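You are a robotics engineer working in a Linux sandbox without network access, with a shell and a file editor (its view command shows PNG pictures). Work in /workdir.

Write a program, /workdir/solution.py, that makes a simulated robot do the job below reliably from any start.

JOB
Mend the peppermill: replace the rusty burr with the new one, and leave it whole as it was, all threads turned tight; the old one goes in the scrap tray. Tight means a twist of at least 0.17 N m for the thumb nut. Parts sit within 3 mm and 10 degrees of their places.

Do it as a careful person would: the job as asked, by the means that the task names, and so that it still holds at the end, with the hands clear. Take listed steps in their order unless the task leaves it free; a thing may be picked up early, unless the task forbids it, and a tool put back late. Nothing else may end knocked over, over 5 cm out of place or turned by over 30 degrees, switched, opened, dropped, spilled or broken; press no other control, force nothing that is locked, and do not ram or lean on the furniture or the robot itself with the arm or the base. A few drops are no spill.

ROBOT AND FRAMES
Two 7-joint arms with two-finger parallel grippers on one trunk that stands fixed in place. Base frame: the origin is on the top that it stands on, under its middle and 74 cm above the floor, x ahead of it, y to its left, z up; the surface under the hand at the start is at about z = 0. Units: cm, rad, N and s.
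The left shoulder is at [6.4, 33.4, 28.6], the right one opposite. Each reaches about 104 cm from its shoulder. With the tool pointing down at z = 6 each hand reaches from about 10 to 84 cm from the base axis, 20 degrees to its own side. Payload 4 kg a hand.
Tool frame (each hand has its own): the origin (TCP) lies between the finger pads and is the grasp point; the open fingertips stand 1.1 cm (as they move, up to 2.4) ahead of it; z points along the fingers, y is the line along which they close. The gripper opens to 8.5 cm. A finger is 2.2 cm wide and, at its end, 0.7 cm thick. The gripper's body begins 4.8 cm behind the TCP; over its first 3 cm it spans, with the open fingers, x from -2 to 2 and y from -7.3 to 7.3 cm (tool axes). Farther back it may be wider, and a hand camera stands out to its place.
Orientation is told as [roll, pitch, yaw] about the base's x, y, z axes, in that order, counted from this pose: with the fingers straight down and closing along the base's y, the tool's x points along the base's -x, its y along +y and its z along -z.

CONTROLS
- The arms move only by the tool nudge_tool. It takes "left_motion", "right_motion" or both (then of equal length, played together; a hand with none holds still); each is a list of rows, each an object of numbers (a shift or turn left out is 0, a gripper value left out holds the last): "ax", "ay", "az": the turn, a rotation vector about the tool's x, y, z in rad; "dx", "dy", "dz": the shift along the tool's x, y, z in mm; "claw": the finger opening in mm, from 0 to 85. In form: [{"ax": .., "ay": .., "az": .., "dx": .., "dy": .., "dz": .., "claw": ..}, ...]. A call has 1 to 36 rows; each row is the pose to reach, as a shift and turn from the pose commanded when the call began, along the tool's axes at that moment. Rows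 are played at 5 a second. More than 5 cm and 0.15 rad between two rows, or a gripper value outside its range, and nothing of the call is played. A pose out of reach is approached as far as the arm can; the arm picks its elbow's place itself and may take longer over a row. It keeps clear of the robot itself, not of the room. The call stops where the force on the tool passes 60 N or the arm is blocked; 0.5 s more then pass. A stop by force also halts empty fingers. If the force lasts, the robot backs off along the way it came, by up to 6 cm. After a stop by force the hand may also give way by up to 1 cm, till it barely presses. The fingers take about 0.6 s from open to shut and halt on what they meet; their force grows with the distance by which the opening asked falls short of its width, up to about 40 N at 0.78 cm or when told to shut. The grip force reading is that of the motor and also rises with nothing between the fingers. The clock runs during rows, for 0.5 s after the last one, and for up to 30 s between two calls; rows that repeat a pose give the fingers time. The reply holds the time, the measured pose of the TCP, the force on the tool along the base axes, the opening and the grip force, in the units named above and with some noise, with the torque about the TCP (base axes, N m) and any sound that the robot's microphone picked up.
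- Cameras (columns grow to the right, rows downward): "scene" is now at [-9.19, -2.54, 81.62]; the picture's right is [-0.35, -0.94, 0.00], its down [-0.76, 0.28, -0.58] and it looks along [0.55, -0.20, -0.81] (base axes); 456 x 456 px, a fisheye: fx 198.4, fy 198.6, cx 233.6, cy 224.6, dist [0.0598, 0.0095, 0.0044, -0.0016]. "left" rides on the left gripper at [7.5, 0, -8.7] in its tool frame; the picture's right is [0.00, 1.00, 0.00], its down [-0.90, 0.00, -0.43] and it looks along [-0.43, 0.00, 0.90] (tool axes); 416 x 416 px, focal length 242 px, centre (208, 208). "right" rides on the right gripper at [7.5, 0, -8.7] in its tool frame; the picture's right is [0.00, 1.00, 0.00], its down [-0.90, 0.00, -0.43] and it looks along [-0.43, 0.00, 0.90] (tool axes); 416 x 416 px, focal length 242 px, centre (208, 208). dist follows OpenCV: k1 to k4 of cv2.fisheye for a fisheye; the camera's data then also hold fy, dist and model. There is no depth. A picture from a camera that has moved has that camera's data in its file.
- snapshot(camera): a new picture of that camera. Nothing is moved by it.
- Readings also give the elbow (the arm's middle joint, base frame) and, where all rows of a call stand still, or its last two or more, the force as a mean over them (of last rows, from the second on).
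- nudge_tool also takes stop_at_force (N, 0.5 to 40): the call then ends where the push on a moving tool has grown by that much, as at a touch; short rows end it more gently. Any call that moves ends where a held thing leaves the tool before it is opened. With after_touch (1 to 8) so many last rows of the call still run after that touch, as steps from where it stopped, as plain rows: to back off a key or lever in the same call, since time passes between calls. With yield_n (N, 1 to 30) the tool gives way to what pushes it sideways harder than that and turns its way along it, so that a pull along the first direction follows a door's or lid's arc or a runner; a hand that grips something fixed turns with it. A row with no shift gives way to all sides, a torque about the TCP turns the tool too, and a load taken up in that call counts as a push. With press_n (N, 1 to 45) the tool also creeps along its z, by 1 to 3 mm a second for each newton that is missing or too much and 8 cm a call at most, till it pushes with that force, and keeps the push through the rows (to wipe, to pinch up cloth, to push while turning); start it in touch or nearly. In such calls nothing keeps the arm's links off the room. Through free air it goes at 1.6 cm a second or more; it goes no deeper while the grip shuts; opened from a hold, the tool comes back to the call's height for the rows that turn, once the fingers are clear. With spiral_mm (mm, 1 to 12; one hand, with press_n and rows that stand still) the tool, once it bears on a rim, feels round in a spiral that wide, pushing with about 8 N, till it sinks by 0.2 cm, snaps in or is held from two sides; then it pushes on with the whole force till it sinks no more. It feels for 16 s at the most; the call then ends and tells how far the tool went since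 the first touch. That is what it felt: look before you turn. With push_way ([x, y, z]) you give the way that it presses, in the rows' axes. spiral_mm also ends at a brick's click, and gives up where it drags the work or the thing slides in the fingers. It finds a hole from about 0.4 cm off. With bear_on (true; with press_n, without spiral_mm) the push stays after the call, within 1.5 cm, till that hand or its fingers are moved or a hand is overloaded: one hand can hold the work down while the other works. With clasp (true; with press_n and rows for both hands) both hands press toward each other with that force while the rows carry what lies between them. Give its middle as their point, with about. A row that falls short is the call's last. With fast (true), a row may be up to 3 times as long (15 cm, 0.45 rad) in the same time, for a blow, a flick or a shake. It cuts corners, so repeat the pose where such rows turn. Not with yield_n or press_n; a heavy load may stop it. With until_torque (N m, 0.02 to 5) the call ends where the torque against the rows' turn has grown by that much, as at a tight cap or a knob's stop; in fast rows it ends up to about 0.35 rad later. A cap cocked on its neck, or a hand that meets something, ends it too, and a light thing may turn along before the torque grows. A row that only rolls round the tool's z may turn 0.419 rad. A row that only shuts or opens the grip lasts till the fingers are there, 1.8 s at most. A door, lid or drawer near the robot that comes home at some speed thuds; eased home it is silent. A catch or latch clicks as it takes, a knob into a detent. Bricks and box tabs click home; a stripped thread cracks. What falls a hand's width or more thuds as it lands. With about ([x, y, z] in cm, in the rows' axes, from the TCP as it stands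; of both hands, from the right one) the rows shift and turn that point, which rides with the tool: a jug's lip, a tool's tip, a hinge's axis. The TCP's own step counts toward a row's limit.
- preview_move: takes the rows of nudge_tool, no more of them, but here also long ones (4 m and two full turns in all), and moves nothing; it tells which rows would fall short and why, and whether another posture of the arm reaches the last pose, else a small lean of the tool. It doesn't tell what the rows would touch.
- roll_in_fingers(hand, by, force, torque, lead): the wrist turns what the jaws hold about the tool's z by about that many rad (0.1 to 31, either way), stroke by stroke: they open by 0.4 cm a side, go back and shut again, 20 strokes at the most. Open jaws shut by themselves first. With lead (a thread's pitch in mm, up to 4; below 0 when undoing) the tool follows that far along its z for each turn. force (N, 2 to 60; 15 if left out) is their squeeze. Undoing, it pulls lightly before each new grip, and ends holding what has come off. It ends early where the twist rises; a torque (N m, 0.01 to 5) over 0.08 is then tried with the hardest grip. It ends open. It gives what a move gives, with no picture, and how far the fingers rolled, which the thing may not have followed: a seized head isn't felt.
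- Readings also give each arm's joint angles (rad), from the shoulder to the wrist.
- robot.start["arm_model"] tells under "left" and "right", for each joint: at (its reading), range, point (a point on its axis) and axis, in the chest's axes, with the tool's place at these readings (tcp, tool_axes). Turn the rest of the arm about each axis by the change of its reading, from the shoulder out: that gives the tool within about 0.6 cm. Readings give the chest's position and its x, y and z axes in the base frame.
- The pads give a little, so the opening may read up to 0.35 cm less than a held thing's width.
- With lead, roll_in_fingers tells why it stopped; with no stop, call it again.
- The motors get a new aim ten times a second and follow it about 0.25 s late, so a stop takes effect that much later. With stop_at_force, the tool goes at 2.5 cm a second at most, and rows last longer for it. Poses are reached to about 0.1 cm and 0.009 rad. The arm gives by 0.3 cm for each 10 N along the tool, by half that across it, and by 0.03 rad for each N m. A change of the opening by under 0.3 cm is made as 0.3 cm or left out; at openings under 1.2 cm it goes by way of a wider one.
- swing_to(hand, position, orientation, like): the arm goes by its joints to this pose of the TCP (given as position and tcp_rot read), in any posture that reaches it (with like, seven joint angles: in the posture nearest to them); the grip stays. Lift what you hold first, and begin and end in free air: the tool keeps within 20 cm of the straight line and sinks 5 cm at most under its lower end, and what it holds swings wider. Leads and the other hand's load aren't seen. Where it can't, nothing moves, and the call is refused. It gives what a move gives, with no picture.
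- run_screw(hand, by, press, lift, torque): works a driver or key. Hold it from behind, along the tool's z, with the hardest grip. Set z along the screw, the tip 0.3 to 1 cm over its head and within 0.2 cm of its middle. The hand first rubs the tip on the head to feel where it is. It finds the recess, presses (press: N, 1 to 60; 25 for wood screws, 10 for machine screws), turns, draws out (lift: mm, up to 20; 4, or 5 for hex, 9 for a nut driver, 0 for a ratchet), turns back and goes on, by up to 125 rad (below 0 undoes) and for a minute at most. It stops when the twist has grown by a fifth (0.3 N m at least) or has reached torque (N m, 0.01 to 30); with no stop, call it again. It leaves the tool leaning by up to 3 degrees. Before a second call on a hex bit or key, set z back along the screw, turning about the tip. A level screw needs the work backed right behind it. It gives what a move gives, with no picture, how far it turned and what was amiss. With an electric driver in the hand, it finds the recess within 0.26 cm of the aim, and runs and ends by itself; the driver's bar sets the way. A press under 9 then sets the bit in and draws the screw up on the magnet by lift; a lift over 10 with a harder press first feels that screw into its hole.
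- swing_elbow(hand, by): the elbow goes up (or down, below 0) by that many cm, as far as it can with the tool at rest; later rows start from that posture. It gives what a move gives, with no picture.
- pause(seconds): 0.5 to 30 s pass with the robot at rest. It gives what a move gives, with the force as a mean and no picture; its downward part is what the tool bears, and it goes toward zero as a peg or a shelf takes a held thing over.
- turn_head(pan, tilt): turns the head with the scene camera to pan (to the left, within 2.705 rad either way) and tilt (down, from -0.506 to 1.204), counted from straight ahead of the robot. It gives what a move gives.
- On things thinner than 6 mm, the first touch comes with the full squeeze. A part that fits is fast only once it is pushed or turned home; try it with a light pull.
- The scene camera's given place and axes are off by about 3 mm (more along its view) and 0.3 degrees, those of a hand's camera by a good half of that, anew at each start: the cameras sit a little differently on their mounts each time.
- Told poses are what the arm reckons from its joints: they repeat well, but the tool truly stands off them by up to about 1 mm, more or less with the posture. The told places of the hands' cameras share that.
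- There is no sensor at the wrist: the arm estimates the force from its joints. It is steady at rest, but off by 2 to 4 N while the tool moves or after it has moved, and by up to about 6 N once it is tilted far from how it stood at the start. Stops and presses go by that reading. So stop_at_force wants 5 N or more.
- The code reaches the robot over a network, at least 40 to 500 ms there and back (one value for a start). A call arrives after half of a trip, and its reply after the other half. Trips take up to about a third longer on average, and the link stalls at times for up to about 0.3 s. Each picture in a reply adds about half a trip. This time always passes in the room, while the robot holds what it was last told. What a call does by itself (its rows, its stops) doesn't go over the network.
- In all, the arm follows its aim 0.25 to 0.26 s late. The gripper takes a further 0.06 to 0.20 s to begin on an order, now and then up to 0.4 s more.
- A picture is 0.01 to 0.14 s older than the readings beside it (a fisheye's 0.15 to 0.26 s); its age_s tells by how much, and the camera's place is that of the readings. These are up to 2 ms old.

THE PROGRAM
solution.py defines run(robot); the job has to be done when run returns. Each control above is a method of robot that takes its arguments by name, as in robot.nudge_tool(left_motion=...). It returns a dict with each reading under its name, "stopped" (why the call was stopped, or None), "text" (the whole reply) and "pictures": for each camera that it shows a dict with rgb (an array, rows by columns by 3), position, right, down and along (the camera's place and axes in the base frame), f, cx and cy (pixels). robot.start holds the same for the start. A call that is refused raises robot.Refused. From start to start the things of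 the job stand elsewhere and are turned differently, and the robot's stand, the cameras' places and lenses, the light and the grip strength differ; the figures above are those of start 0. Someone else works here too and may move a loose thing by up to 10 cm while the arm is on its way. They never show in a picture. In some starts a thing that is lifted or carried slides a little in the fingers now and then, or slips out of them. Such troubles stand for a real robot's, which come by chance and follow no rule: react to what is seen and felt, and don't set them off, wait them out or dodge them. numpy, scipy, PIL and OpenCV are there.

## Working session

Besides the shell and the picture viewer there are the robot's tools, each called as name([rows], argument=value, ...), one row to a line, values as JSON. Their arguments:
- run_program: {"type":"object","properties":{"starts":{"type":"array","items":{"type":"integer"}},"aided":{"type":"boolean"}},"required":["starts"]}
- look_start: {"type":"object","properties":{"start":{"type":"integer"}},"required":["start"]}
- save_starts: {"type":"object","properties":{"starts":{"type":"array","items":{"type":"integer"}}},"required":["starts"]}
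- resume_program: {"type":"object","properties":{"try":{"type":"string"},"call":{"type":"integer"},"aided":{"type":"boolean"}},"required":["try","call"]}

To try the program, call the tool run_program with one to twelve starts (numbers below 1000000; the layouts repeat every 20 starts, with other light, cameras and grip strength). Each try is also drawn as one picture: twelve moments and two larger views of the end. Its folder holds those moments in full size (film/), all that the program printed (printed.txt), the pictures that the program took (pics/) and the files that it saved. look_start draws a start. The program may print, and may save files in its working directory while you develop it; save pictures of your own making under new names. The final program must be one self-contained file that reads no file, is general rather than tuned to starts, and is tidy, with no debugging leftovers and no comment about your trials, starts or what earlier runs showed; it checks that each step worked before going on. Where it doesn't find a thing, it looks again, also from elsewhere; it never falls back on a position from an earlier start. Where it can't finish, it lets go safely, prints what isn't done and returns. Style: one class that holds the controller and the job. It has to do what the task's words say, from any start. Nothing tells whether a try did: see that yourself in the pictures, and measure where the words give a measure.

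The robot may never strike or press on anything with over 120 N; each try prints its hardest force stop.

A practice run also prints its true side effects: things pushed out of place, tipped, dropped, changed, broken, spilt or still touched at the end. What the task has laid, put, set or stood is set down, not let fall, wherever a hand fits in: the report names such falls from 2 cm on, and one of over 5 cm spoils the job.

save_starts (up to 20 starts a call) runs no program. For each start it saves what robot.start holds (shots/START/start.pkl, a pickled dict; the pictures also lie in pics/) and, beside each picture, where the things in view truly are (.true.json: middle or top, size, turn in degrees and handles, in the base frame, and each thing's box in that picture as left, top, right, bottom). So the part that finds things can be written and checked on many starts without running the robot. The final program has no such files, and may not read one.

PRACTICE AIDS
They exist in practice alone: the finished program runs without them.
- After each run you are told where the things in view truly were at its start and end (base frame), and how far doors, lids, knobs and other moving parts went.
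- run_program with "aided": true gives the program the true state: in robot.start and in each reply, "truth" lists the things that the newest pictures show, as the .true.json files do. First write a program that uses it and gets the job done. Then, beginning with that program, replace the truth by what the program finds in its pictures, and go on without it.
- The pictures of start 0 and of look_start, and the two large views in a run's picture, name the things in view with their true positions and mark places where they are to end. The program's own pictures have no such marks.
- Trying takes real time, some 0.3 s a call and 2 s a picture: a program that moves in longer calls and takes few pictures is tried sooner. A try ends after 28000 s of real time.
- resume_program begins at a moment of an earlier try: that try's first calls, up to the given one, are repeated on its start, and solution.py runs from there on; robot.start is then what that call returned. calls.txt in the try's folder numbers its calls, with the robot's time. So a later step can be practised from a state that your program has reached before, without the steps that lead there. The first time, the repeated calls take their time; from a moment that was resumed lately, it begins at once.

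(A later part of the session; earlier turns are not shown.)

```bash
cd /workdir && ls && wc -l core.py dev.py && sed -n 1,420p core.py
```

```text
ba.py
build.sh
c1.py
c2.py
core.py
core_v1.py
dev.py
dl.sh
ds.py
e1.py
ed.py
ev.sh
ex1.py
ex2.py
k0.py
k1.py
kin.py
lg.sh
lib.py
lk.py
mont.py
o2.py
off.py
ov.py
p1.py
p10.py
p11.py
p12.py
p13.py
p2.py
p3.py
p4.py
p5.py
p6.py
p7.py
p8.py
p9.py
pics
q1.py
q2.py
q3.py
q4.py
rp.py
runs
shots
sim.py
solution.py
start0
v
vis.py
 1199 core.py
  149 dev.py
 1348 total
"""Mend the peppermill: take it apart, swap its burr and build it up again."""
import itertools
import math
from collections import namedtuple

import cv2
import numpy as np
from scipy import ndimage
from scipy.spatial.transform import Rotation

# Lengths are in cm. A tool pose is (x, y, z, yaw, tilt); a thing's pose is (x, y, z, yaw) of its underside.
SIDE = {'left': 1, 'right': -1}
SHOULDER = np.array([6.0, 33.0, 28.6])
TOOL_LENGTH = 31.0
UPPER_ARM, FOREARM = 42.1, 31.4
WRIST_RANGE = (26.0, 72.8)
WIDE = 8.5

# seat: the underside's height on the mill; slack: how much higher it may seem in a picture; grip: the TCP's height over
# the underside; back: how far the TCP stands short of the part's axis; claw: the opening to come down with; width: the
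# opening that holds it.
BURR = dict(seat=8.7, slack=0.35, grip=2.65, back=0.55, tilt=0.55, claw=4.1, width=3.25, radius=1.7, height=2.7)
PARTS = {
    'nut': dict(seat=19.7, slack=0.3, grip=2.8, back=0, tilt=0, claw=4.2, width=2.45, radius=1.3, height=2.2),
    'crank': dict(seat=18.5, slack=0.7, grip=2.5, back=0, tilt=0, claw=3.6, width=1.9, radius=1.4, height=3.7),
    'cover': dict(seat=15.4, slack=0.45, grip=2.55, back=0, tilt=0, claw=7.4, width=5.55, radius=2.8, height=3.0),
    'barrel': dict(seat=8.0, slack=0.35, grip=8.4, back=0, tilt=0, claw=7.4, width=5.3, radius=2.7, height=8.0),
    'old burr': BURR,
    'new burr': BURR,
}
STEPS = ([(name, 'table') for name in ('nut', 'crank', 'cover', 'barrel')] + [('old burr', 'tray')]
         + [(name, 'mill') for name in ('new burr', 'barrel', 'cover', 'crank', 'nut')])
SHAFT_TOP = 20.6
TRAY_FLOOR = 0.4
KNOB_REACH = 7.5
PITCH = 0.1
THREAD = 6 * math.tau
FIRST_TURN = 2.0
STROKE = 4.8

# An upright solid: a rectangle with these half sides, turned by yaw and grown by radius. The robot's stand is some.
Solid = namedtuple('Solid', 'x y radius bottom top half yaw', defaults=((0, 0), 0))
STAND = ([Solid(0, 0, 4.8, 0, 9), Solid(-2, 0, 3, 8, 12.5, (7, 0)), Solid(6, 33, 5.5, 0, 35), Solid(6, -33, 5.5, 0, 35)]
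         + [Solid(-2 - 0.21 * (z - 6), 0, 2.7, z, z + 8) for z in range(10, 66, 8)])


def lathe(*profile, x=0.0):
    """Points on a turned shape, from pairs (radius, height)."""
    angles = np.arange(24) * math.tau / 24
    return np.array([(x + r * math.cos(a), r * math.sin(a), z) for r, z in profile for a in angles])


def block(back, front, half, *heights):
    return np.array(list(itertools.product((back, front), (-half, half), heights)), float)


# What things look like: convex lumps, each with the stuff whose colour it shows, if that is telling.
BURR_BODY = lathe((1.68, 0), (1.68, 0.9), (0.9, 2.7))
COLUMN = (lathe((2.98, 3.15), (2.69, 8)), 'brass')
FLANGE = (lathe((4.19, 2.5), (4.19, 2.6)), 'brass')
LOOKS = {
    'nut': [(lathe((1.22, 1.35), (1.03, 1.7), (0.55, 2.05), (0.1, 2.2)), 'brass'), (lathe((1.15, 0), (1.2, 1.35)), None)],
    'crank': [(lathe((0.53, 1.0), (0.85, 2.15), (0.87, 3.1), (0.47, 3.7), x=KNOB_REACH), 'rust'),
              (block(-0.29, 0.29, 0.29, 1.24), None), (block(-0.91, 0.91, 0.91, 0, 1.23), 'brass'),
              (block(0.95, 7.9, 0.57, 0.7, 0.75), 'brass')],
    'cover': [(lathe((0.45, 3.01)), None),
              (lathe((2.1, 0), (2.81, 1.0), (2.76, 1.46), (2.57, 1.9), (1.7, 2.6), (0.6, 3.0)), 'brass')],
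    'barrel': [(lathe((2.25, 8.01)), None), (lathe((2.75, 0), (2.7, 7.95), (2.6, 8)), 'brass')],
    'old burr': [(lathe((0.46, 2.72)), None), (lathe((0.9, 2.71)), None), (BURR_BODY, 'rust')],
    'new burr': [(lathe((0.46, 2.72)), None), (lathe((0.9, 2.71)), 'steel'), (BURR_BODY, None)],
    'mill': [COLUMN, FLANGE, (block(-5.93, 5.93, 5.93, 0.4, 1.97), 'plinth')],
    'tray': [(np.vstack([block(-5, 5, 4.4, 0, 2.2), block(-4.4, 4.4, 5, 0, 2.2)]), 'red')],
}

# How well a thing at a pose matches the edges and the colours of so many pictures.
Fit = namedtuple('Fit', 'pose edges colours views')

# Where the hands look from: (x, y to their own side, the wrist's twist).
SURVEY = ((50, 30, 0.6), (32, 24, math.pi))
SECOND_SURVEY = ((62, 16, 2.0), (62, 16, 4.3), (36, 44, 4.3), (36, 44, 2.0))
TABLE_MIDDLE = (45.0, 0.0)
VIEW_HEIGHT = 31.5

# The map of the table top, and the height given to whatever unknown thing stands on it.
CELL = 0.4
CORNER = np.array([-26.0, -72.0])
CELLS = (330, 360)
OBSTACLE_HEIGHT = 27.5


class MillMender:
    def __init__(self, robot):
        self.robot = robot
        self.state = robot.start
        self.aim, self.yaw, self.claw = {}, {}, {}
        for hand in SIDE:
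            self.claw[hand] = self.state[hand + '_gripper_width']
            self.resync(hand)
        self.things = {}
        self.held = None
        self.lens_shift = {}
        self.ground = np.dstack([CORNER + CELL * np.stack(np.indices(CELLS), -1), np.zeros(CELLS)])
        self.tally = {key: np.zeros(CELLS, np.float32) for key in ('pale', 'wood', 'grain', 'grain squared')}
        self.maps = None
        self.charted = []
        self.hand = None
        self.engaged = THREAD
        self.tight = True
        self.blocked = []
        self.steps = list(STEPS)

    # ---------------------------------------------------------------- poses

    @staticmethod
    def axes(poses):
        """The tool's axes, as columns, for one pose or many."""
        poses = np.asarray(poses, float)
        c, s, ct, st = np.cos(poses[..., 3]), np.sin(poses[..., 3]), np.cos(poses[..., 4]), np.sin(poses[..., 4])
        return np.stack([np.stack([-ct * c, -s, st * c], -1), np.stack([-ct * s, c, st * s], -1),
                         np.stack([-st, 0 * c, -ct], -1)], -2)

    def wrist(self, hand, poses):
        """From the shoulder to the wrist."""
        poses = np.asarray(poses, float)
        return poses[..., :3] - TOOL_LENGTH * self.axes(poses)[..., 2] - SHOULDER * [1, SIDE[hand], 1]

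    def bearing(self, hand, poses):
        arm = self.wrist(hand, poses)
        return np.arctan2(arm[..., 1], arm[..., 0])

    def unwind(self, hand, pose):
        """The same pose, its yaw counted so that the last joint stays within its travel."""
        pose = np.array(pose, float)
        bearing = self.bearing(hand, pose)
        pose[3] = bearing + (pose[3] - bearing) % math.tau
        return pose

    def measured(self, hand):
        turn = Rotation.from_euler('xyz', self.state[hand + '_tcp_rot']).as_matrix()
        return np.array(self.state[hand + '_position'], float), turn * [-1, 1, -1]

    def resync(self, hand):
        """Takes the measured pose as the commanded one; the last joint tells how far the wrist is wound."""
        self.aim[hand], self.yaw[hand] = self.measured(hand), 0.0
        wound = SIDE[hand] * self.state[hand + '_joint angles'][6]
        self.yaw[hand] = self.bearing(hand, self.pose(hand)) + math.pi - wound
        self.yaw[hand] = self.pose(hand)[3]

    def pose(self, hand):
        place, frame = self.aim[hand]
        yaw = self.yaw[hand] + math.remainder(math.atan2(-frame[0, 1], frame[1, 1]) - self.yaw[hand], math.tau)
        return np.array([*place, yaw, math.atan2(-frame[2, 0], -frame[2, 2])])

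    @staticmethod
    def raised(pose, by):
        return np.asarray(pose, float) + [0, 0, by, 0, 0]

    # ---------------------------------------------------------------- moving

    def call(self, control, **arguments):
        self.state = getattr(self.robot, control)(**arguments)
        return self.state

    def rows(self, hand, poses, claw=None):
        place, frame = self.aim[hand]
        shifts = 10 * (poses[:, :3] - place) @ frame
        turns = Rotation.from_matrix(frame.T @ self.axes(poses)).as_rotvec()
        rows = [dict(zip(('dx', 'dy', 'dz', 'ax', 'ay', 'az'), map(float, (*shift, *turn))))
                for shift, turn in zip(shifts, turns)]
        return rows if claw is None else [dict(row, claw=10 * claw) for row in rows]

    def move(self, hand, goal, step=4.0, claw=None, **options):
        """Goes straight to a pose; tells whether it got there without a stop."""
        start, goal = self.pose(hand), np.asarray(goal, float)
        length = np.linalg.norm(goal[:3] - start[:3])
        turn = math.hypot(*(goal[3:] - start[3:]))
        count = max(1, math.ceil(max(length / step, turn / 0.13)))
        poses = np.linspace(start, goal, count + 1)[1:]
        if claw is not None:
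            self.claw[hand] = claw
        for chunk in np.array_split(poses, math.ceil(count / (22 if turn > 2.8 else 36))):
            reply = self.call('nudge_tool', **{hand + '_motion': self.rows(hand, chunk, claw)}, **options)
            place, frame = self.measured(hand)
            end = chunk[-1]
            on_line = "on the row's line" in (reply['stopped'] or '')
            if on_line:
                share = (place - start[:3]) @ (goal[:3] - start[:3]) / max(length, 1e-6) ** 2
                end = start + share * (goal - start)
            self.aim[hand], self.yaw[hand] = (end[:3], self.axes(end)), end[3]
            astray = (np.linalg.norm(place - end[:3]) > 0.5
                      or Rotation.from_matrix(frame.T @ self.axes(end)).magnitude() > 0.05)
            if astray or reply['stopped'] and not on_line:
                self.resync(hand)
            if astray or reply['stopped']:
                return False
        return True

    def set_claw(self, hand, opening):
        self.claw[hand] = opening
        self.call('nudge_tool', **{hand + '_motion': [{'claw': 10 * opening}]})
        return self.state[hand + '_gripper_width']

    def in_reach(self, hand, way):
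        """Asks the robot whether the arm can follow these poses from where it is."""
        way = np.array([self.pose(hand), *way])
        legs = [np.linspace(a, b, 2 + int(abs(b[3] - a[3]) / 1.5))[1:]
                for a, b in zip(way, way[1:]) if not np.allclose(a, b)]
        if not legs:
            return True
        try:
            reply = self.robot.preview_move(**{hand + '_motion': self.rows(hand, np.vstack(legs))})
        except self.robot.Refused:
            return False
        self.why = reply['text']
        return 'fall short' not in reply['text']

    # ---------------------------------------------------------------- planning

    def solids(self, name):
        x, y, z, yaw = self.things[name]
        if name == 'mill':
            return [Solid(x, y, 0.2, 0, 1.8, (6, 6), yaw), Solid(x, y, 3.0, 0, 8.7), Solid(x, y, 0.5, 0, SHAFT_TOP)]
        if name == 'tray':
            return [Solid(x, y, 0.6, 0, 2.2, (4.5, 4.5), yaw)]
        if name == 'crank':
            dx, dy = KNOB_REACH * math.cos(yaw), KNOB_REACH * math.sin(yaw)
            return [Solid(x + dx / 2, y + dy / 2, 1.2, z, z + 1.2, (KNOB_REACH / 2, 0), yaw),
                    Solid(x + dx, y + dy, 1.2, z, z + 3.7)]
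        return [Solid(x, y, PARTS[name]['radius'], z, z + PARTS[name]['height'])]

    @staticmethod
    def beside(solid, points):
        """How far points lie outside a solid, seen from above."""
        dx, dy, c, s = points[..., 0] - solid.x, points[..., 1] - solid.y, math.cos(solid.yaw), math.sin(solid.yaw)
        return np.hypot(np.maximum(np.abs(c * dx + s * dy) - solid.half[0], 0),
                        np.maximum(np.abs(c * dy - s * dx) - solid.half[1], 0)) - solid.radius

    def table_maps(self):
        """For each cell, the distance to the nearest unknown thing, and to the edge of the bare table top.

        The top is where the wood's grain falls on itself from all sides; the floor beyond it shifts.
        """
        if self.maps is None:
            pale, wood, grain = (self.tally[key] for key in ('pale', 'wood', 'grain'))
            agreement = (cv2.GaussianBlur(grain ** 2 - self.tally['grain squared'], (0, 0), 4)
                         / np.maximum(cv2.GaussianBlur(wood * (wood - 1), (0, 0), 4), 0.3))
            bare = (agreement > 0.15 + 0.5 / np.maximum(wood, 1)) & (wood >= 2)
            solid = ~bare & (pale >= 2) & (pale > wood)
            for known in STAND + [known for name in self.things for known in self.solids(name)]:
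                solid &= self.beside(known, self.ground) > 1.5
            disc = cv2.getStructuringElement(cv2.MORPH_ELLIPSE, (13, 13))
            solid = cv2.morphologyEx(solid.astype(np.uint8), cv2.MORPH_CLOSE, disc)
            solid = cv2.morphologyEx(solid, cv2.MORPH_OPEN, disc, iterations=1)
            bare = cv2.morphologyEx(bare.astype(np.uint8), cv2.MORPH_OPEN, disc)
            bare = cv2.morphologyEx(bare, cv2.MORPH_CLOSE, disc) & (1 - solid)
            self.maps = [CELL * np.minimum(cv2.distanceTransform(mask, cv2.DIST_L2, 5), 99) for mask in (1 - solid, bare)]
        return self.maps

    def on_map(self, index, points):
        cells = np.moveaxis((np.asarray(points)[..., :2] - CORNER) / CELL, -1, 0)
        return ndimage.map_coordinates(self.table_maps()[index], cells, order=1, mode='nearest')

    def hand_spheres(self, claw, load):
        """The hand and what it holds, as spheres (x, y, z, radius) in the tool's frame."""
        spheres = [(0, 0, z, 4.2) for z in (-9, -12.5, -16, -20, -24, -28, -32)] + [(8.2, 0, -9.7, 2.8)]
        for side in (1, -1):
            spheres += [(0, side * (claw / 2 + 0.2), 1.0, 1.2), (0, side * (claw / 2 + 1.0), -1.5, 1.6),
                        (0, side * (claw / 2 + 1.3), -4.3, 1.9), (0, side * 4.8, -7, 2.3),
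                        (5.6, side * 2.2, -15, 3.2)]
        if load:
            part = PARTS[load['name']]
            spheres += [(0, 0, depth, part['radius']) for depth in
                        np.arange(part['grip'] - 0.6 * part['radius'], -1, -2.0)]
            if load['name'] == 'crank':
                spheres += [(-r * math.cos(load['turn']), 0, 1.3, 1.3) for r in (2.5, 5, KNOB_REACH)]
        return np.array(spheres)

    def clearance(self, poses, claw, load=None, ignore=()):
        """How far the hand stays from everything, for each pose."""
        poses = np.asarray(poses, float)
        spheres = self.hand_spheres(claw, load)
        points = poses[..., None, :3] + np.einsum('...ij,sj->...si', self.axes(poses), spheres[:, :3])
        gap = np.hypot(self.on_map(0, points), np.maximum(points[..., 2] - OBSTACLE_HEIGHT, 0))
        skip = {*ignore, load and load['name']}
        solids = STAND + [solid for name in self.things if name not in skip for solid in self.solids(name)]
        for solid in solids:
            over = np.maximum(points[..., 2] - solid.top, solid.bottom - points[..., 2])
            gap = np.minimum(gap, np.hypot(np.maximum(self.beside(solid, points), 0), np.maximum(over, 0)))
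        return (gap - spheres[:, 3]).min(-1)

    def overreach(self, hand, poses):
        span = np.linalg.norm(self.wrist(hand, poses), axis=-1)
        return np.maximum(0, np.maximum(WRIST_RANGE[0] - span, span - WRIST_RANGE[1]))

    def strain(self, hand, poses):
        """0 for an easy pose, more near the ends of the wrist's travel or beyond the arm's range."""
        poses = np.asarray(poses, float)
        arm, bearing = self.wrist(hand, poses), self.bearing(hand, poses)
        span = np.linalg.norm(arm, axis=-1)
        slope = np.arcsin(arm[..., 2] / span) - np.arccos(
            np.clip((FOREARM ** 2 + span ** 2 - UPPER_ARM ** 2) / (2 * FOREARM * span), -1, 1))
        forearm = np.stack([np.cos(slope) * np.cos(bearing), np.cos(slope) * np.sin(bearing), np.sin(slope)], -1)
        bend = np.arccos(np.clip((forearm * self.axes(poses)[..., 2]).sum(-1), -1, 1))
        twist = np.abs(poses[..., 3] - bearing - math.pi)
        return 8 * np.maximum(twist - 2.3, 0) + 30 * np.maximum(bend - 1.8, 0) + 20 * self.overreach(hand, poses)

    def ways(self, hand, start, goals, claw, load=None):
        """Clear ways (up, across, down) from a pose to any of the goals (pose, cost), the cheapest first."""
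        levels = (8, 14, 20, 27, 33, 39)
        ways, costs, owners = [], [], []
        for index, (goal, cost) in enumerate(goals):
            across = goal[:2] - start[:2]
            aside = np.array([-across[1], across[0]]) / max(np.linalg.norm(across), 1e-6)
            for rise, fall, swerve in itertools.product(
                    [start[2]] + [z for z in levels if z > start[2] + 2],
                    [goal[2]] + [z for z in levels if z > goal[2] + 2], (0, 12, -12, 24, -24)):
                up, over = self.raised(start, rise - start[2]), self.raised(goal, fall - goal[2])
                for share, height in ((0.5, (rise + fall) / 2), (0.5, max(rise, fall)), (0, rise), (1, fall)):
                    middle = up + share * (over - up)
                    middle[:3] = [*((up + over)[:2] / 2 + swerve * aside), height]
                    ways.append([start, up, middle, over, goal])
                    costs.append(cost)
                    owners.append(index)
        if not ways:
            return
        ways = np.array(ways)
        legs = np.diff(ways, axis=1)
        effort = np.maximum(np.linalg.norm(legs[..., :3], axis=-1) / 20, np.abs(legs[..., 3]) / 0.9)
        costs = np.array(costs) + (effort + 0.4 * (effort > 0)).sum(1) + self.strain(hand, ways[:, 1:4]).sum(1) / 3
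        beyond = self.overreach(hand, ways).max(1) > self.overreach(hand, start)
        order = [i for i in np.argsort(costs) if not beyond[i]]
        for margin in (3.0, 1.2):
            for first in range(0, len(order), 60):
                batch = order[first:first + 60]
                track = ways[batch, :-1, None] + legs[batch, :, None] * np.linspace(0, 1, 12)[:, None]
                track = track.reshape(len(batch), -1, 5)
                gaps = self.clearance(track, claw, load)
                need = np.minimum(margin, np.minimum(gaps[:, 0], gaps[:, -1]) - 0.15)
                for i in itertools.compress(batch, gaps.min(1) > need):
                    yield owners[i], ways[i, 1:]

    def find_way(self, hand, goals, claw, load=None, lead=()):
        """A way that is clear and in reach. Goals are (poses to run through, cost); lead is a way that comes first."""
        start = lead[-1] if len(lead) else self.pose(hand)
        goals = sorted(goals, key=lambda goal: goal[1] + abs(goal[0][0][3] - start[3]) / 0.9)
        refusals = 0
        for first in range(0, min(len(goals), 16), 4):
            group = goals[first:first + 4]
            tries = [0] * len(group)
            for index, way in self.ways(hand, start, [(poses[0], cost) for poses, cost in group], claw, load):
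                if tries[index] == 3:
                    continue
                poses = group[index][0]
                if self.in_reach(hand, [*lead, *way, *poses[1:]]):
                    return list(way), poses
                self.log('   refused', np.round(way[-1], 1), self.why[:170])
                tries[index] += 1
                refusals += 1
                if min(tries) == 3:
                    break
        return None

    def follow(self, hand, way):
        """Runs through a way's poses; tells whether it got to the end."""
        way = [self.pose(hand), *way]
        corners = [b for a, b, c in zip(way, way[1:], way[2:]) if not np.allclose(b, (a + c) / 2, atol=0.01)]
        for pose in [*corners, way[-1]]:
            if not np.allclose(pose, self.pose(hand), atol=0.01) and not self.move(hand, pose):
                return False
        return True

    def lift_elbow(self, hand):
        """Keeps the elbow well up, where the arm is out of everything's way."""
        arm = self.wrist(hand, self.pose(hand))
        span = np.linalg.norm(arm)
        spread = math.acos(np.clip((UPPER_ARM ** 2 + span ** 2 - FOREARM ** 2) / (2 * UPPER_ARM * span), -1, 1))
        sag = SHOULDER[2] + UPPER_ARM * math.sin(math.asin(arm[2] / span) + spread) - self.state[hand + '_elbow'][2]
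        if sag > 7:
            self.call('swing_elbow', hand=hand, by=float(sag - 1))

    def go_to(self, hand, poses):
        """Brings the hand to the handiest of these poses; tells whether it got to one."""
        load = self.held if hand == self.hand else None
        claw = self.state[hand + '_gripper_width']
        poses = [self.unwind(hand, pose) for pose in poses]
        found = self.find_way(hand, [goal for pose in poses for goal in self.goal(hand, [pose], claw, load)], claw, load)
        return bool(found) and self.follow(hand, found[0])

    def park(self, hand):
        side = SIDE[hand]
        self.go_to(hand, [(30, side * 48, 40, yaw, 0) for yaw in np.arange(0, math.tau, math.pi / 4)])

    # ---------------------------------------------------------------- pictures

    @staticmethod
    def project(view, points):
        """Pixels (column, row) and depths of points; points behind the camera land far outside."""
        local = (np.asarray(points, float) - view['position']) @ view['frame']
        depth = local[..., 2]
        flat = local[..., :2] / np.maximum(depth, 1e-3)[..., None]
        if 'dist' in view:
            radius = np.maximum(np.linalg.norm(flat, axis=-1, keepdims=True), 1e-9)
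            angle = np.arctan(radius)
            flat = flat / radius * angle * (1 + sum(k * angle ** (2 * i + 2) for i, k in enumerate(view['dist'])))
        pixels = flat * [view['f'], view.get('fy', view['f'])] + [view['cx'] - 0.5, view['cy'] - 0.5]
        return np.where(depth[..., None] > 1, pixels, -1e3), depth

    @staticmethod
    def sample(image, pixels, outside=0.0):
        return cv2.remap(image, pixels.astype(np.float32), None, cv2.INTER_LINEAR, borderValue=(outside,) * 4)

    def fingers(self, hand):
        """The corners of a hand's two fingers; they reach further as they close."""
        (place, frame), width = self.measured(hand), self.state[hand + '_gripper_width']
        tip, pad = np.interp(width, (2.4, 5.5, WIDE), (2.4, 2.0, 1.15)), width / 2 - 0.1
        corners = np.array([(x, y, z) for x in (-1.2, 1.2) for y, z in ((pad, tip), (pad + 1.1, tip), (pad, -2), (pad + 4, -2))])
        return [place + corners * [1, side, 1] @ frame.T for side in (1, -1)]

    def digest(self, camera, picture):
        """Sorts a picture's colours, finds its edges and adds it to the map."""
```

```bash
cd /workdir && sed -n 420,830p core.py
```

```text
        """Sorts a picture's colours, finds its edges and adds it to the map."""
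        view = dict(picture, camera=camera, frame=np.array([picture[k] for k in ('right', 'down', 'along')]).T)
        view['position'] = picture['position'] + view['frame'] @ self.lens_shift.get(camera, np.zeros(3))
        view['screens'] = [self.outline(view, finger) for finger in self.fingers(camera)] if camera in SIDE else []
        log = np.log(cv2.GaussianBlur(picture['rgb'].astype(np.float32), (0, 0), 0.7) + 4)
        red, yellow, light = log[..., 0] - log[..., 1], log[..., 1] - log[..., 2], log.mean(-1)
        warm, hue = red + yellow, red - 0.7 * yellow
        lit = light > math.log(42)
        woody = lit & (warm > 0.47) & (warm < 1.1) & (np.abs(hue) < 0.11)
        wood = [np.median(x[woody]) for x in (warm, hue, light)] if woody.sum() > 3000 else [0.7, 0.0, 4.7]
        warm, hue, light = (x - float(middle) for x, middle in zip((warm, hue, light), wood))

        def ramp(value, low, high):
            return np.clip((value - low) / (high - low), 0, 1)

        grey, rust = ramp(warm, -0.2, -0.35), ramp(hue, 0.1, 0.2) * ramp(hue, 0.58, 0.45)
        view.update(warm=warm, light=light, brass=ramp(0.35 * warm - hue, 0.1, 0.25), rust=rust,
                    steel=grey * ramp(light, -0.4, -0.1),
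                    red=ramp(hue, 0.35, 0.5),
                    plinth=np.maximum(grey, rust) * ramp(light, 0.6, 0.3),
                    ground=np.maximum(ramp(np.abs(warm), 0.3, 0.18) * ramp(np.abs(hue), 0.13, 0.07), ramp(hue, 0.35, 0.5)))
        tones = np.sqrt(cv2.GaussianBlur(picture['rgb'].astype(np.float32), (0, 0), 0.7) + 4) / 5
        tones = np.dstack([tones.mean(-1), 2 * (tones[..., 1] - tones[..., 2]), 3 * (tones[..., 0] - tones[..., 1])])
        slope = cv2.Scharr(tones, -1, 1, 0, scale=1 / 32) + 1j * cv2.Scharr(tones, -1, 0, 1, scale=1 / 32)
        size = np.linalg.norm(slope, axis=-1)
        edge = (slope ** 2).sum(-1) / ((size + 1e-4) * (size + 0.1))
        view['edge'] = np.dstack([edge.real, edge.imag]).astype(np.float32)
        if camera in SIDE and not self.held and view['position'][2] > 28 and all(
                np.linalg.norm(view['position'] - place) > 6 for place in self.charted):
            self.charted.append(view['position'])
            self.chart(view, lit)
        return view

    @staticmethod
    def placed(points, poses):
        """A thing's points in the room, for one pose of it or many."""
        poses = np.asarray(poses, float)[..., None, :]
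        c, s = np.cos(poses[..., 3]), np.sin(poses[..., 3])
        x, y, z = points.T
        return np.stack([c * x - s * y + poses[..., 0], s * x + c * y + poses[..., 1], z + poses[..., 2]], -1)

    def outline(self, view, points):
        """The convex outline of points in a picture: its corners' numbers and pixels, and its sides' outward normals."""
        pixels, depth = self.project(view, points)
        order = cv2.convexHull(pixels.astype(np.float32), returnPoints=False)[:, 0]
        if depth.min() < 2 or len(order) < 3:
            return None
        sides = np.roll(pixels[order], -1, 0) - pixels[order]
        return order, pixels[order], sides[:, ::-1] * [1, -1] / (np.linalg.norm(sides, axis=1)[:, None] + 1e-9)

    def in_sight(self, view, points, screens, margin=1.0):
        """Which points lie within a picture and outside these outlines."""
        pixels = self.project(view, points)[0]
        keep = ((pixels > 1) & (pixels < len(view['rgb']) - 2)).all(1)
        for _, corners, normals in screens:
            keep &= (pixels @ normals.T - (corners * normals).sum(1)).max(1) > margin
        return keep

    def screened(self, view, name):
        """A picture with the outlines of the other things that may hide a thing in it."""
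        mill = {'mill', *self.mounted()}
        others = set(self.things) - {'tray'} - (mill if name in mill else {name})
        outlines = (self.outline(view, self.placed(lump, self.things[other])) for other in others for lump, _ in LOOKS[other])
        return dict(view, screens=[*view['screens'], *filter(None, outlines)])

    def probes(self, view, lumps, pose):
        """Where a thing at a pose shows its edges and its colours.

        Gives points in the thing's frame: those of its edges with their directions, those that show each stuff,
        and those just outside it.
        """
        edges, directions, inside, around = [np.zeros((0, 3))], [[]], {}, [np.zeros((0, 3))]
        across = self.placed(view['frame'].T[:2], [0, 0, 0, -pose[3]])
        screens = list(view['screens'])
        for lump, stuff in sorted(lumps, key=lambda item: -item[0][:, 2].max()):
            outline = self.outline(view, self.placed(lump, pose))
            if not outline:
                continue
            order, corners, normals = outline
            run = np.append(0, np.cumsum(np.linalg.norm(np.roll(corners, -1, 0) - corners, axis=1)))
            marks = np.linspace(0, run[-1], int(np.clip(run[-1] / 3, 8, 60)), endpoint=False)
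            rim = np.stack([np.interp(marks, run, column) for column in lump[[*order, order[0]]].T], -1)
            outward = normals[np.searchsorted(run, marks, 'right') - 1]
            keep = self.in_sight(view, self.placed(rim, pose), screens)
            edges.append(rim[keep])
            directions.append(np.arctan2(outward[keep, 1], outward[keep, 0]))
            if stuff:
                points = np.vstack([rim - 0.22 * outward @ across, (rim + rim.mean(0))[::2] / 2])[::2]
                points = points[self.in_sight(view, self.placed(points, pose), screens, 0.3)]
                inside[stuff] = np.vstack([inside.get(stuff, points[:0]), points])
            around.append((rim + 0.5 * outward @ across)[::2])
            screens.append(outline)
        around = np.vstack(around)
        return np.vstack(edges), np.concatenate(directions), inside, around[self.in_sight(view, self.placed(around, pose), screens)]

    def read(self, view, key, points, poses):
        return self.sample(view[key], self.project(view, self.placed(points, poses))[0])

    def edge_fit(self, view, probes, poses):
        """How well a thing's edges fall on a picture's, from 0 to 1, for each pose."""
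        edges, directions = probes[:2]
        if len(edges) < 8:
            return np.zeros(len(poses))
        expected = np.stack([np.cos(2 * directions), np.sin(2 * directions)], -1)
        return (self.read(view, 'edge', edges, poses) * expected).sum(-1).mean(-1)

    def colour_fit(self, view, probes, poses):
        """How well a picture shows a thing's colours on it and not round it, from 0 to 1, for each pose."""
        inside, around = {stuff: points for stuff, points in probes[2].items() if len(points)}, probes[3]
        if not inside or len(around) < 4:
            return np.zeros(len(poses))
        shown = np.prod([self.read(view, stuff, points, poses).mean(-1) for stuff, points in inside.items()], 0)
        spilt = np.max([self.read(view, stuff, around, poses).mean(-1) for stuff in inside], 0)
        return shown ** (1 / len(inside)) * (1 - spilt) * (0.15 + 0.85 * self.read(view, 'ground', around, poses).mean(-1))

    def refine(self, views, lumps, pose, freedoms):
        """Shifts a pose by up to each of its freedoms till the thing's edges fit the pictures best; and how well."""
        pose, freedoms = np.array(pose, float), np.array(freedoms, float)
        count = {1: 12, 2: 8, 3: 6, 4: 3}[len(freedoms)]
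        while np.abs(freedoms[:, :3]).max() > 0.04 or np.abs(freedoms[:, 3]).max() > 0.006:
            poses = pose + np.array(list(itertools.product(np.linspace(-1, 1, 2 * count + 1), repeat=len(freedoms)))) @ freedoms
            scores = np.mean([self.edge_fit(view, self.probes(view, lumps, pose), poses) for view in views], 0)
            pose, freedoms, count = poses[scores.argmax()], freedoms * 1.5 / count, min(count, 4)
        return pose, scores.max()

    def hunt(self, views, lumps, centre, reach, turns=(0.0,), step=0.4):
        """Poses within reach of a centre at which the pictures show a thing's colours, the likeliest first."""
        tile = np.array([(x, y, 0, 0) for x, y in itertools.product(step * np.arange(-12, 13), repeat=2)])
        offsets = 25 * step * np.arange(-round(reach / step / 25), round(reach / step / 25) + 1)
        found = []
        for x, y, turn in itertools.product(centre[0] + offsets, centre[1] + offsets, turns):
            pose = np.array([x, y, 0, turn])
            poses, total, weight = pose + tile, np.zeros(len(tile)), np.full(len(tile), 0.6)
            for view in views:
                seen = self.in_sight(view, poses[:, :3] + [0, 0, 1.5], view['screens'])
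                if seen.any():
                    probes = self.probes(dict(view, screens=[]), lumps, poses[seen].mean(0))
                    total, weight = total + self.colour_fit(view, probes, poses) * seen, weight + seen
            scores = total / weight
            found += [(scores[i], poses[i]) for i in np.argsort(-scores)[:30] if scores[i] > 0.06]
        best = []
        for _, pose in sorted(found, key=lambda item: -item[0]):
            if all(np.linalg.norm((pose - other)[:2]) > 2.5 for other in best):
                best.append(pose)
        return best[:8]

    def chart(self, view, lit):
        """Lays a picture on the table's plane and adds it to the map."""
        pixels = self.project(view, self.ground)[0]
        warm, light = (self.sample(view[key], pixels, 9.0) for key in ('warm', 'light'))
        lit = self.sample(lit.astype(np.float32), pixels) > 0.9
        wood = cv2.erode(((np.abs(warm) < 0.27) & (np.abs(light) < 0.7)).astype(np.float32), np.ones((3, 3)))

        def smooth(image, sigma):
            return cv2.GaussianBlur(image * wood, (0, 0), sigma) / np.maximum(cv2.GaussianBlur(wood, (0, 0), sigma), 1e-3)

        grain = smooth(light, 0.7) - smooth(light, 2.5)
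        grain *= wood / np.sqrt(smooth(grain ** 2, 5) + 1e-5)
        for key, image in (('pale', lit & (warm < -0.27)), ('wood', wood), ('grain', grain), ('grain squared', grain ** 2)):
            self.tally[key] += image
        self.maps = None

    def look(self, hand):
        self.holding()
        return self.digest(hand, self.robot.snapshot(camera=hand)['pictures'][hand])

    def survey(self, spots):
        """Looks over the table with both hands, each from these spots on its own side."""
        views = []
        for hand in sorted(SIDE, key=lambda h: -SIDE[h] * self.pose(h)[1]):
            unwound = self.pose(hand)[3] - self.bearing(hand, self.pose(hand)) < math.pi
            for x, y, twist in spots:
                spot = np.array([x, SIDE[hand] * y, 38, 0, 0], float)
                spot[3] = self.bearing(hand, spot) + (twist if unwound else math.tau - twist)
                if self.go_to(hand, [spot]):
                    views.append(self.look(hand))
        return views

    # ---------------------------------------------------------------- finding things

    def on_mill(self, name):
        return self.things[name][2] > 5 and np.linalg.norm(self.things[name][:2] - self.things['mill'][:2]) < 2

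    def in_tray(self, place):
        return 'tray' in self.things and self.beside(self.solids('tray')[0]._replace(half=(3, 3)), np.asarray(place)) < 0

    def mounted(self, but=None):
        return [name for name in PARTS if name in self.things and self.on_mill(name)
                and name not in (but, self.held and self.held['name'])]

    def mill_lumps(self, names):
        """The mill's lumps with these parts on it."""
        lumps = list(LOOKS['mill'])
        for name in names:
            turn = self.things[name][3] - self.things['mill'][3]
            lumps += [(self.placed(lump, [0, 0, self.things[name][2], turn]), stuff) for lump, stuff in LOOKS[name]]
        return lumps

    def note(self, name, pose):
        """Notes where a thing is; the parts on the mill go with it."""
        for part in self.mounted() if name == 'mill' else ():
            self.things[part] = self.things[part] + pose - self.things['mill']
        self.things[name] = np.array(pose, float)

    def lumps(self, name):
        return self.mill_lumps(self.mounted()) if name == 'mill' else LOOKS[name]

    def fit(self, name, views, pose, rough=False):
        """Fits a standing thing to the pictures that show it."""
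        lumps, large = self.lumps(name), name not in PARTS
        pose = np.array([*pose[:2], TRAY_FLOOR if not large and self.in_tray(pose) else 0, pose[3]])
        views = [view for view in views if len(self.probes(view, lumps, pose)[0]) > 20]
        if not views:
            return Fit(pose, 0.0, 0.0, 0)
        if large and rough:
            pose = self.refine(views, lumps, pose, [[3, 0, 0, 0], [0, 3, 0, 0], [0, 0, 0, 0.8]])[0]
        turn = [[0, 0, 0, 0.06 if large else 0.25]] * (large or name == 'crank')
        pose, edges = self.refine(views, lumps, pose, [[0.8, 0, 0, 0], [0, 0.8, 0, 0]] + turn)
        colours = np.mean([self.colour_fit(view, self.probes(view, lumps, pose), pose[None]) for view in views])
        self.log('  fit', name, np.round(pose, 2), len(views), round(edges, 2), round(colours, 2))
        return Fit(pose, 0.0 if self.taken(name, pose) else edges, colours, len(views))

    def track(self, name, view):
        """Finds a standing thing again close to where it was; tells whether it is there."""
        fit = self.fit(name, [self.screened(view, name)], self.things[name])
        found = fit.edges > (0.44 if name == 'crank' else 0.35)
        if found:
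            self.note(name, fit.pose)
        return found

    def locate(self, name, views, place, reach):
        """Finds a standing thing within reach of a place, in two pictures at least; tells whether it did."""
        views = [self.screened(view, name) for view in views]
        turns = np.arange(0, math.tau, 0.3) if name == 'crank' else [self.things[name][3]]
        step, least = {'mill': (0.8, 0.27), 'tray': (0.8, 0.45)}.get(name, (0.4, 0.38))
        fits = [self.fit(name, views, pose, rough=True) for pose in self.hunt(views, self.lumps(name), place, reach, turns, step)]
        fits = [fit for fit in fits if fit.views >= 2 and fit.edges > least and fit.colours > 0.06]
        if fits:
            self.note(name, max(fits, key=lambda fit: fit.edges ** 2 * fit.colours).pose)
        return bool(fits)

    def taken(self, name, pose):
        """Whether another thing is known to stand at this place."""
        return name in PARTS and any(self.beside(solid, pose) < 0.5 for other in self.things if other not in (name, 'tray')
                                     for solid in self.solids(other) if solid.bottom < 1)

    def locate_mounted(self, name, view):
        """Finds how a part sits on the mill; tells whether it is there at all."""
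        mill, below = self.things['mill'], self.mounted(but=name)
        turn = self.things[name][3] if name == 'crank' else mill[3]
        freedoms = [[0, 0, 0.9, 0]] + [[0, 0, 0, 0.3]] * (name == 'crank')
        pose, score = self.refine([view], LOOKS[name], [*mill[:2], PARTS[name]['seat'] + 0.4, turn], freedoms)
        if pose[2] < PARTS[name]['seat'] + PARTS[name]['slack']:
            pose[2] = PARTS[name]['seat']
        self.things[name] = pose

        def evidence(names):
            probes = self.probes(view, self.mill_lumps(names), mill)
            return (self.edge_fit(view, probes, mill[None])[0] - 0.25) * len(probes[0])

        self.log('  mounted?', name, np.round([pose[2], score, evidence(below + [name]), evidence(below)], 2))
        return score > 0.26 and evidence(below + [name]) > evidence(below)

    def spot(self, name):
        """Looks for a part from where the hand is; tells whether it is about where it should be."""
        view = self.look(self.hand)
        if self.on_mill(name):
            return self.track('mill', view) and self.locate_mounted(name, view)
        return self.track(name, view)

    def circle(self, place):
        """Pictures of a place from above, from one side after the other."""
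        over = np.array([*place[:2], VIEW_HEIGHT, 0, 0])
        yaws = self.bearing(self.hand, over) + np.arange(math.pi / 4, math.tau, math.pi / 2)
        for yaw in yaws if self.yaw[self.hand] < yaws.mean() else yaws[::-1]:
            if self.go_to(self.hand, [over + [0, 0, 0, yaw, 0]]):
                yield self.look(self.hand)

    def look_about(self, name):
        """Looks from more and more places till a standing thing is found, first from over where it was."""
        around = [self.things['mill'][:2] + offset for offset in ((0, 0), (0, 22), (0, -22), (22, 0), (-22, 0))]
        for place in [self.things[name][:2], *around]:
            views = []
            for view in self.circle(place):
                views.append(view)
                if len(views) > 1 and self.locate(name, views, place, 20):
                    return
        raise RuntimeError(f'the {name} is not to be found standing anywhere')

    def search(self, name):
        """Finds a part again that has moved or fallen: on the mill, if it was over that, or else on the table."""
        self.set_claw(self.hand, WIDE)
        self.call('pause', seconds=1.0)
        if np.linalg.norm((self.things[name] - self.things['mill'])[:2]) < 4:
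            self.things[name] = self.things['mill'] + [0, 0, PARTS[name]['seat'], 0]
            for view in itertools.islice(self.circle(self.things['mill']), 2):
                if not self.track('mill', view):
                    self.look_about('mill')
                elif self.locate_mounted(name, view):
                    return
        self.things[name][2] = 0
        self.look_about(name)

    def calibrate(self, views):
        """Finds the mill's place and the camera's true seat on the hand, from pictures all round the mill."""
        lumps = self.mill_lumps(self.mounted())
        rows, places, yaws = [np.c_[np.zeros((3, 2)), 0.3 * np.eye(3)]], [np.zeros(3)], []
        for view in views:
            pose = self.refine([view], lumps, self.things['mill'], [[0.8, 0, 0, 0], [0, 0.8, 0, 0], [0, 0, 0, 0.04]])[0]
            sight = pose[:3] + [0, 0, 16] - view['position']
            freedoms = [[0.1, 0, 0, 0], [0, 0.1, 0, 0], [0, 0, 0, 0.015], [*0.5 * sight / sight[2], 0]]
            pose, score = self.refine([view], lumps, pose, freedoms)
            if score > 0.33:
                rows.append(np.c_[np.eye(3, 2), -view['frame']])
                places.append(pose[:3])
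                yaws.append(pose[3])
        if len(yaws) < 2:
            raise RuntimeError('the mill cannot be seen well from two sides')
        solution = np.linalg.lstsq(np.vstack(rows), np.concatenate(places), rcond=None)[0]
        self.log('CAL', np.round(solution, 2), np.round(np.degrees(yaws), 1), np.round(np.abs(np.vstack(rows) @ solution - np.concatenate(places)).max(), 2))
        self.note('mill', np.array([*solution[:2], 0, np.mean(yaws)]))
        self.lens_shift[self.hand] = solution[2:]

    def find_things(self):
        """Finds the mill, the tray and the new burr, and gives the job to the hand on the mill's side."""
        views = [self.digest(hand, self.robot.start['pictures'][hand]) for hand in SIDE] + self.survey(SURVEY)
        self.things['mill'] = np.array([*TABLE_MIDDLE, 0, 0])
        for name in ('old burr', 'barrel', 'cover', 'nut'):
            self.things[name] = self.things['mill'] + [0, 0, PARTS[name]['seat'], 0]
        if not (self.locate('mill', views, TABLE_MIDDLE, 60) or self.locate('mill', self.survey(SECOND_SURVEY), TABLE_MIDDLE, 60)):
            raise RuntimeError('the mill is not to be found')
        self.hand, other = sorted(SIDE, key=lambda hand: SIDE[hand] * (10 - self.things['mill'][1]))
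        self.park(other)
        close = list(self.circle(self.things['mill']))
        if not self.locate('mill', close, self.things['mill'], 10):
            raise RuntimeError('the mill is not to be found')
        # The mill's yaw is counted along its crank.
        mill, seat = self.things['mill'], PARTS['crank']['seat']
        quarters = [self.refine(close, LOOKS['crank'], mill + [0, 0, seat, turn], [[0, 0, 0, 0.25]])[1]
                    for turn in np.arange(4) * math.pi / 2]
        self.note('mill', mill + [0, 0, 0, np.argmax(quarters) * math.pi / 2])
        self.things['crank'] = self.things['mill'] + [0, 0, seat, 0]
        self.calibrate(close)
        for name in ('tray', 'new burr'):
            self.things[name] = self.things['mill'].copy()
            if not self.locate(name, views + close, self.things['mill'], 55):
                self.look_about(name)

    # ---------------------------------------------------------------- where to grip and where to put

    def tool_pose(self, hand, where, yaw, tilt, offset):
        """The pose that has a part, held at this offset in the tool's frame, at a place."""
        pose = np.array([0, 0, 0, yaw, tilt], float)
        pose[:3] = where[:3] - self.axes(pose) @ offset
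        return self.unwind(hand, pose)

    def grip_pose(self, hand, name, where, yaw):
        part = PARTS[name]
        offset = self.axes([0, 0, 0, 0, part['tilt']]).T @ [part['back'], 0, -part['grip']]
        return self.tool_pose(hand, where, yaw, part['tilt'], offset)

    def goal(self, hand, poses, claw, load, ignore=(), cost=0.0, room=0.8):
        """A goal of the planner, if the hand has room at each of its poses: as a list of one, else empty."""
        track = np.linspace(poses[0], poses[-1], 6)
        if self.overreach(hand, track).max() > 0:
            return []
        gap = self.clearance(track, claw, load, ignore).min()
        return [(poses, cost + self.strain(hand, track).max() + 2.5 * max(0, 3.5 - gap))] if gap > room else []

    def grip_goals(self, hand, name, room):
        part, where = PARTS[name], self.things[name]
        mounted = self.on_mill(name)
        ignore = [name] + [n for n in self.things if mounted and (n == 'mill' or n in PARTS and self.on_mill(n))]
        goals = []
        for turn in np.arange(0, math.tau, math.pi if name == 'crank' else math.pi / 8):
            grip = self.grip_pose(hand, name, where, where[3] - turn)
            top = max(where[2] + part['height'], SHAFT_TOP if mounted else 0)
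            hover = self.raised(grip, top + (5.5 if part['tilt'] else 6.5) - grip[2])
            cost = 0.0
            if name == 'nut' and mounted:
                cost = abs(grip[3] - self.bearing(hand, grip) - math.pi)
            goals += self.goal(hand, [hover, grip], part['claw'], None, ignore, cost, room)
        return goals

    def put_goals(self, hand, load, target):
        """The ways to put a held part on the mill, in the tray or on a free spot of the table."""
        name = load['name']
        part, goals = PARTS[name], []
        yaws = np.arange(0, math.tau, math.pi / 8)
        if target == 'mill':
            seat = np.array([*self.things['mill'][:2], part['seat']])
            ignore = ['mill'] + [n for n in PARTS if n in self.things and self.on_mill(n)]
            home = self.things['mill'][3] - load['turn']
            for turn in [0] if name == 'crank' else yaws:
                pose = self.tool_pose(hand, seat, home + turn, part['tilt'], load['offset'])
                cost = 20.0 * (turn > 0 and name in ('barrel', 'cover'))
                if name == 'nut':
                    cost = 2 * abs(pose[3] - self.bearing(hand, pose) - math.pi - 1)
                hover = self.raised(pose, SHAFT_TOP + 2.5 - part['seat'])
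                goals += self.goal(hand, [hover, pose], part['claw'], load, ignore, cost)
        elif target == 'tray':
            tray = self.things['tray']
            for yaw, short in itertools.product(yaws, (0, 1.5)):
                where = [tray[0] - short * math.cos(yaw), tray[1] - short * math.sin(yaw), 0.4]
                pose = self.tool_pose(hand, where, yaw, part['tilt'], load['offset'])
                goals += self.goal(hand, [self.raised(pose, 5), pose], part['claw'], load, ['tray'], 2 * short)
        else:
            for spot, cost in self.free_spots(hand, name):
                options = []
                for yaw in yaws[::2]:
                    knob = spot + KNOB_REACH * np.array([math.cos(yaw + load['turn']), math.sin(yaw + load['turn'])])
```

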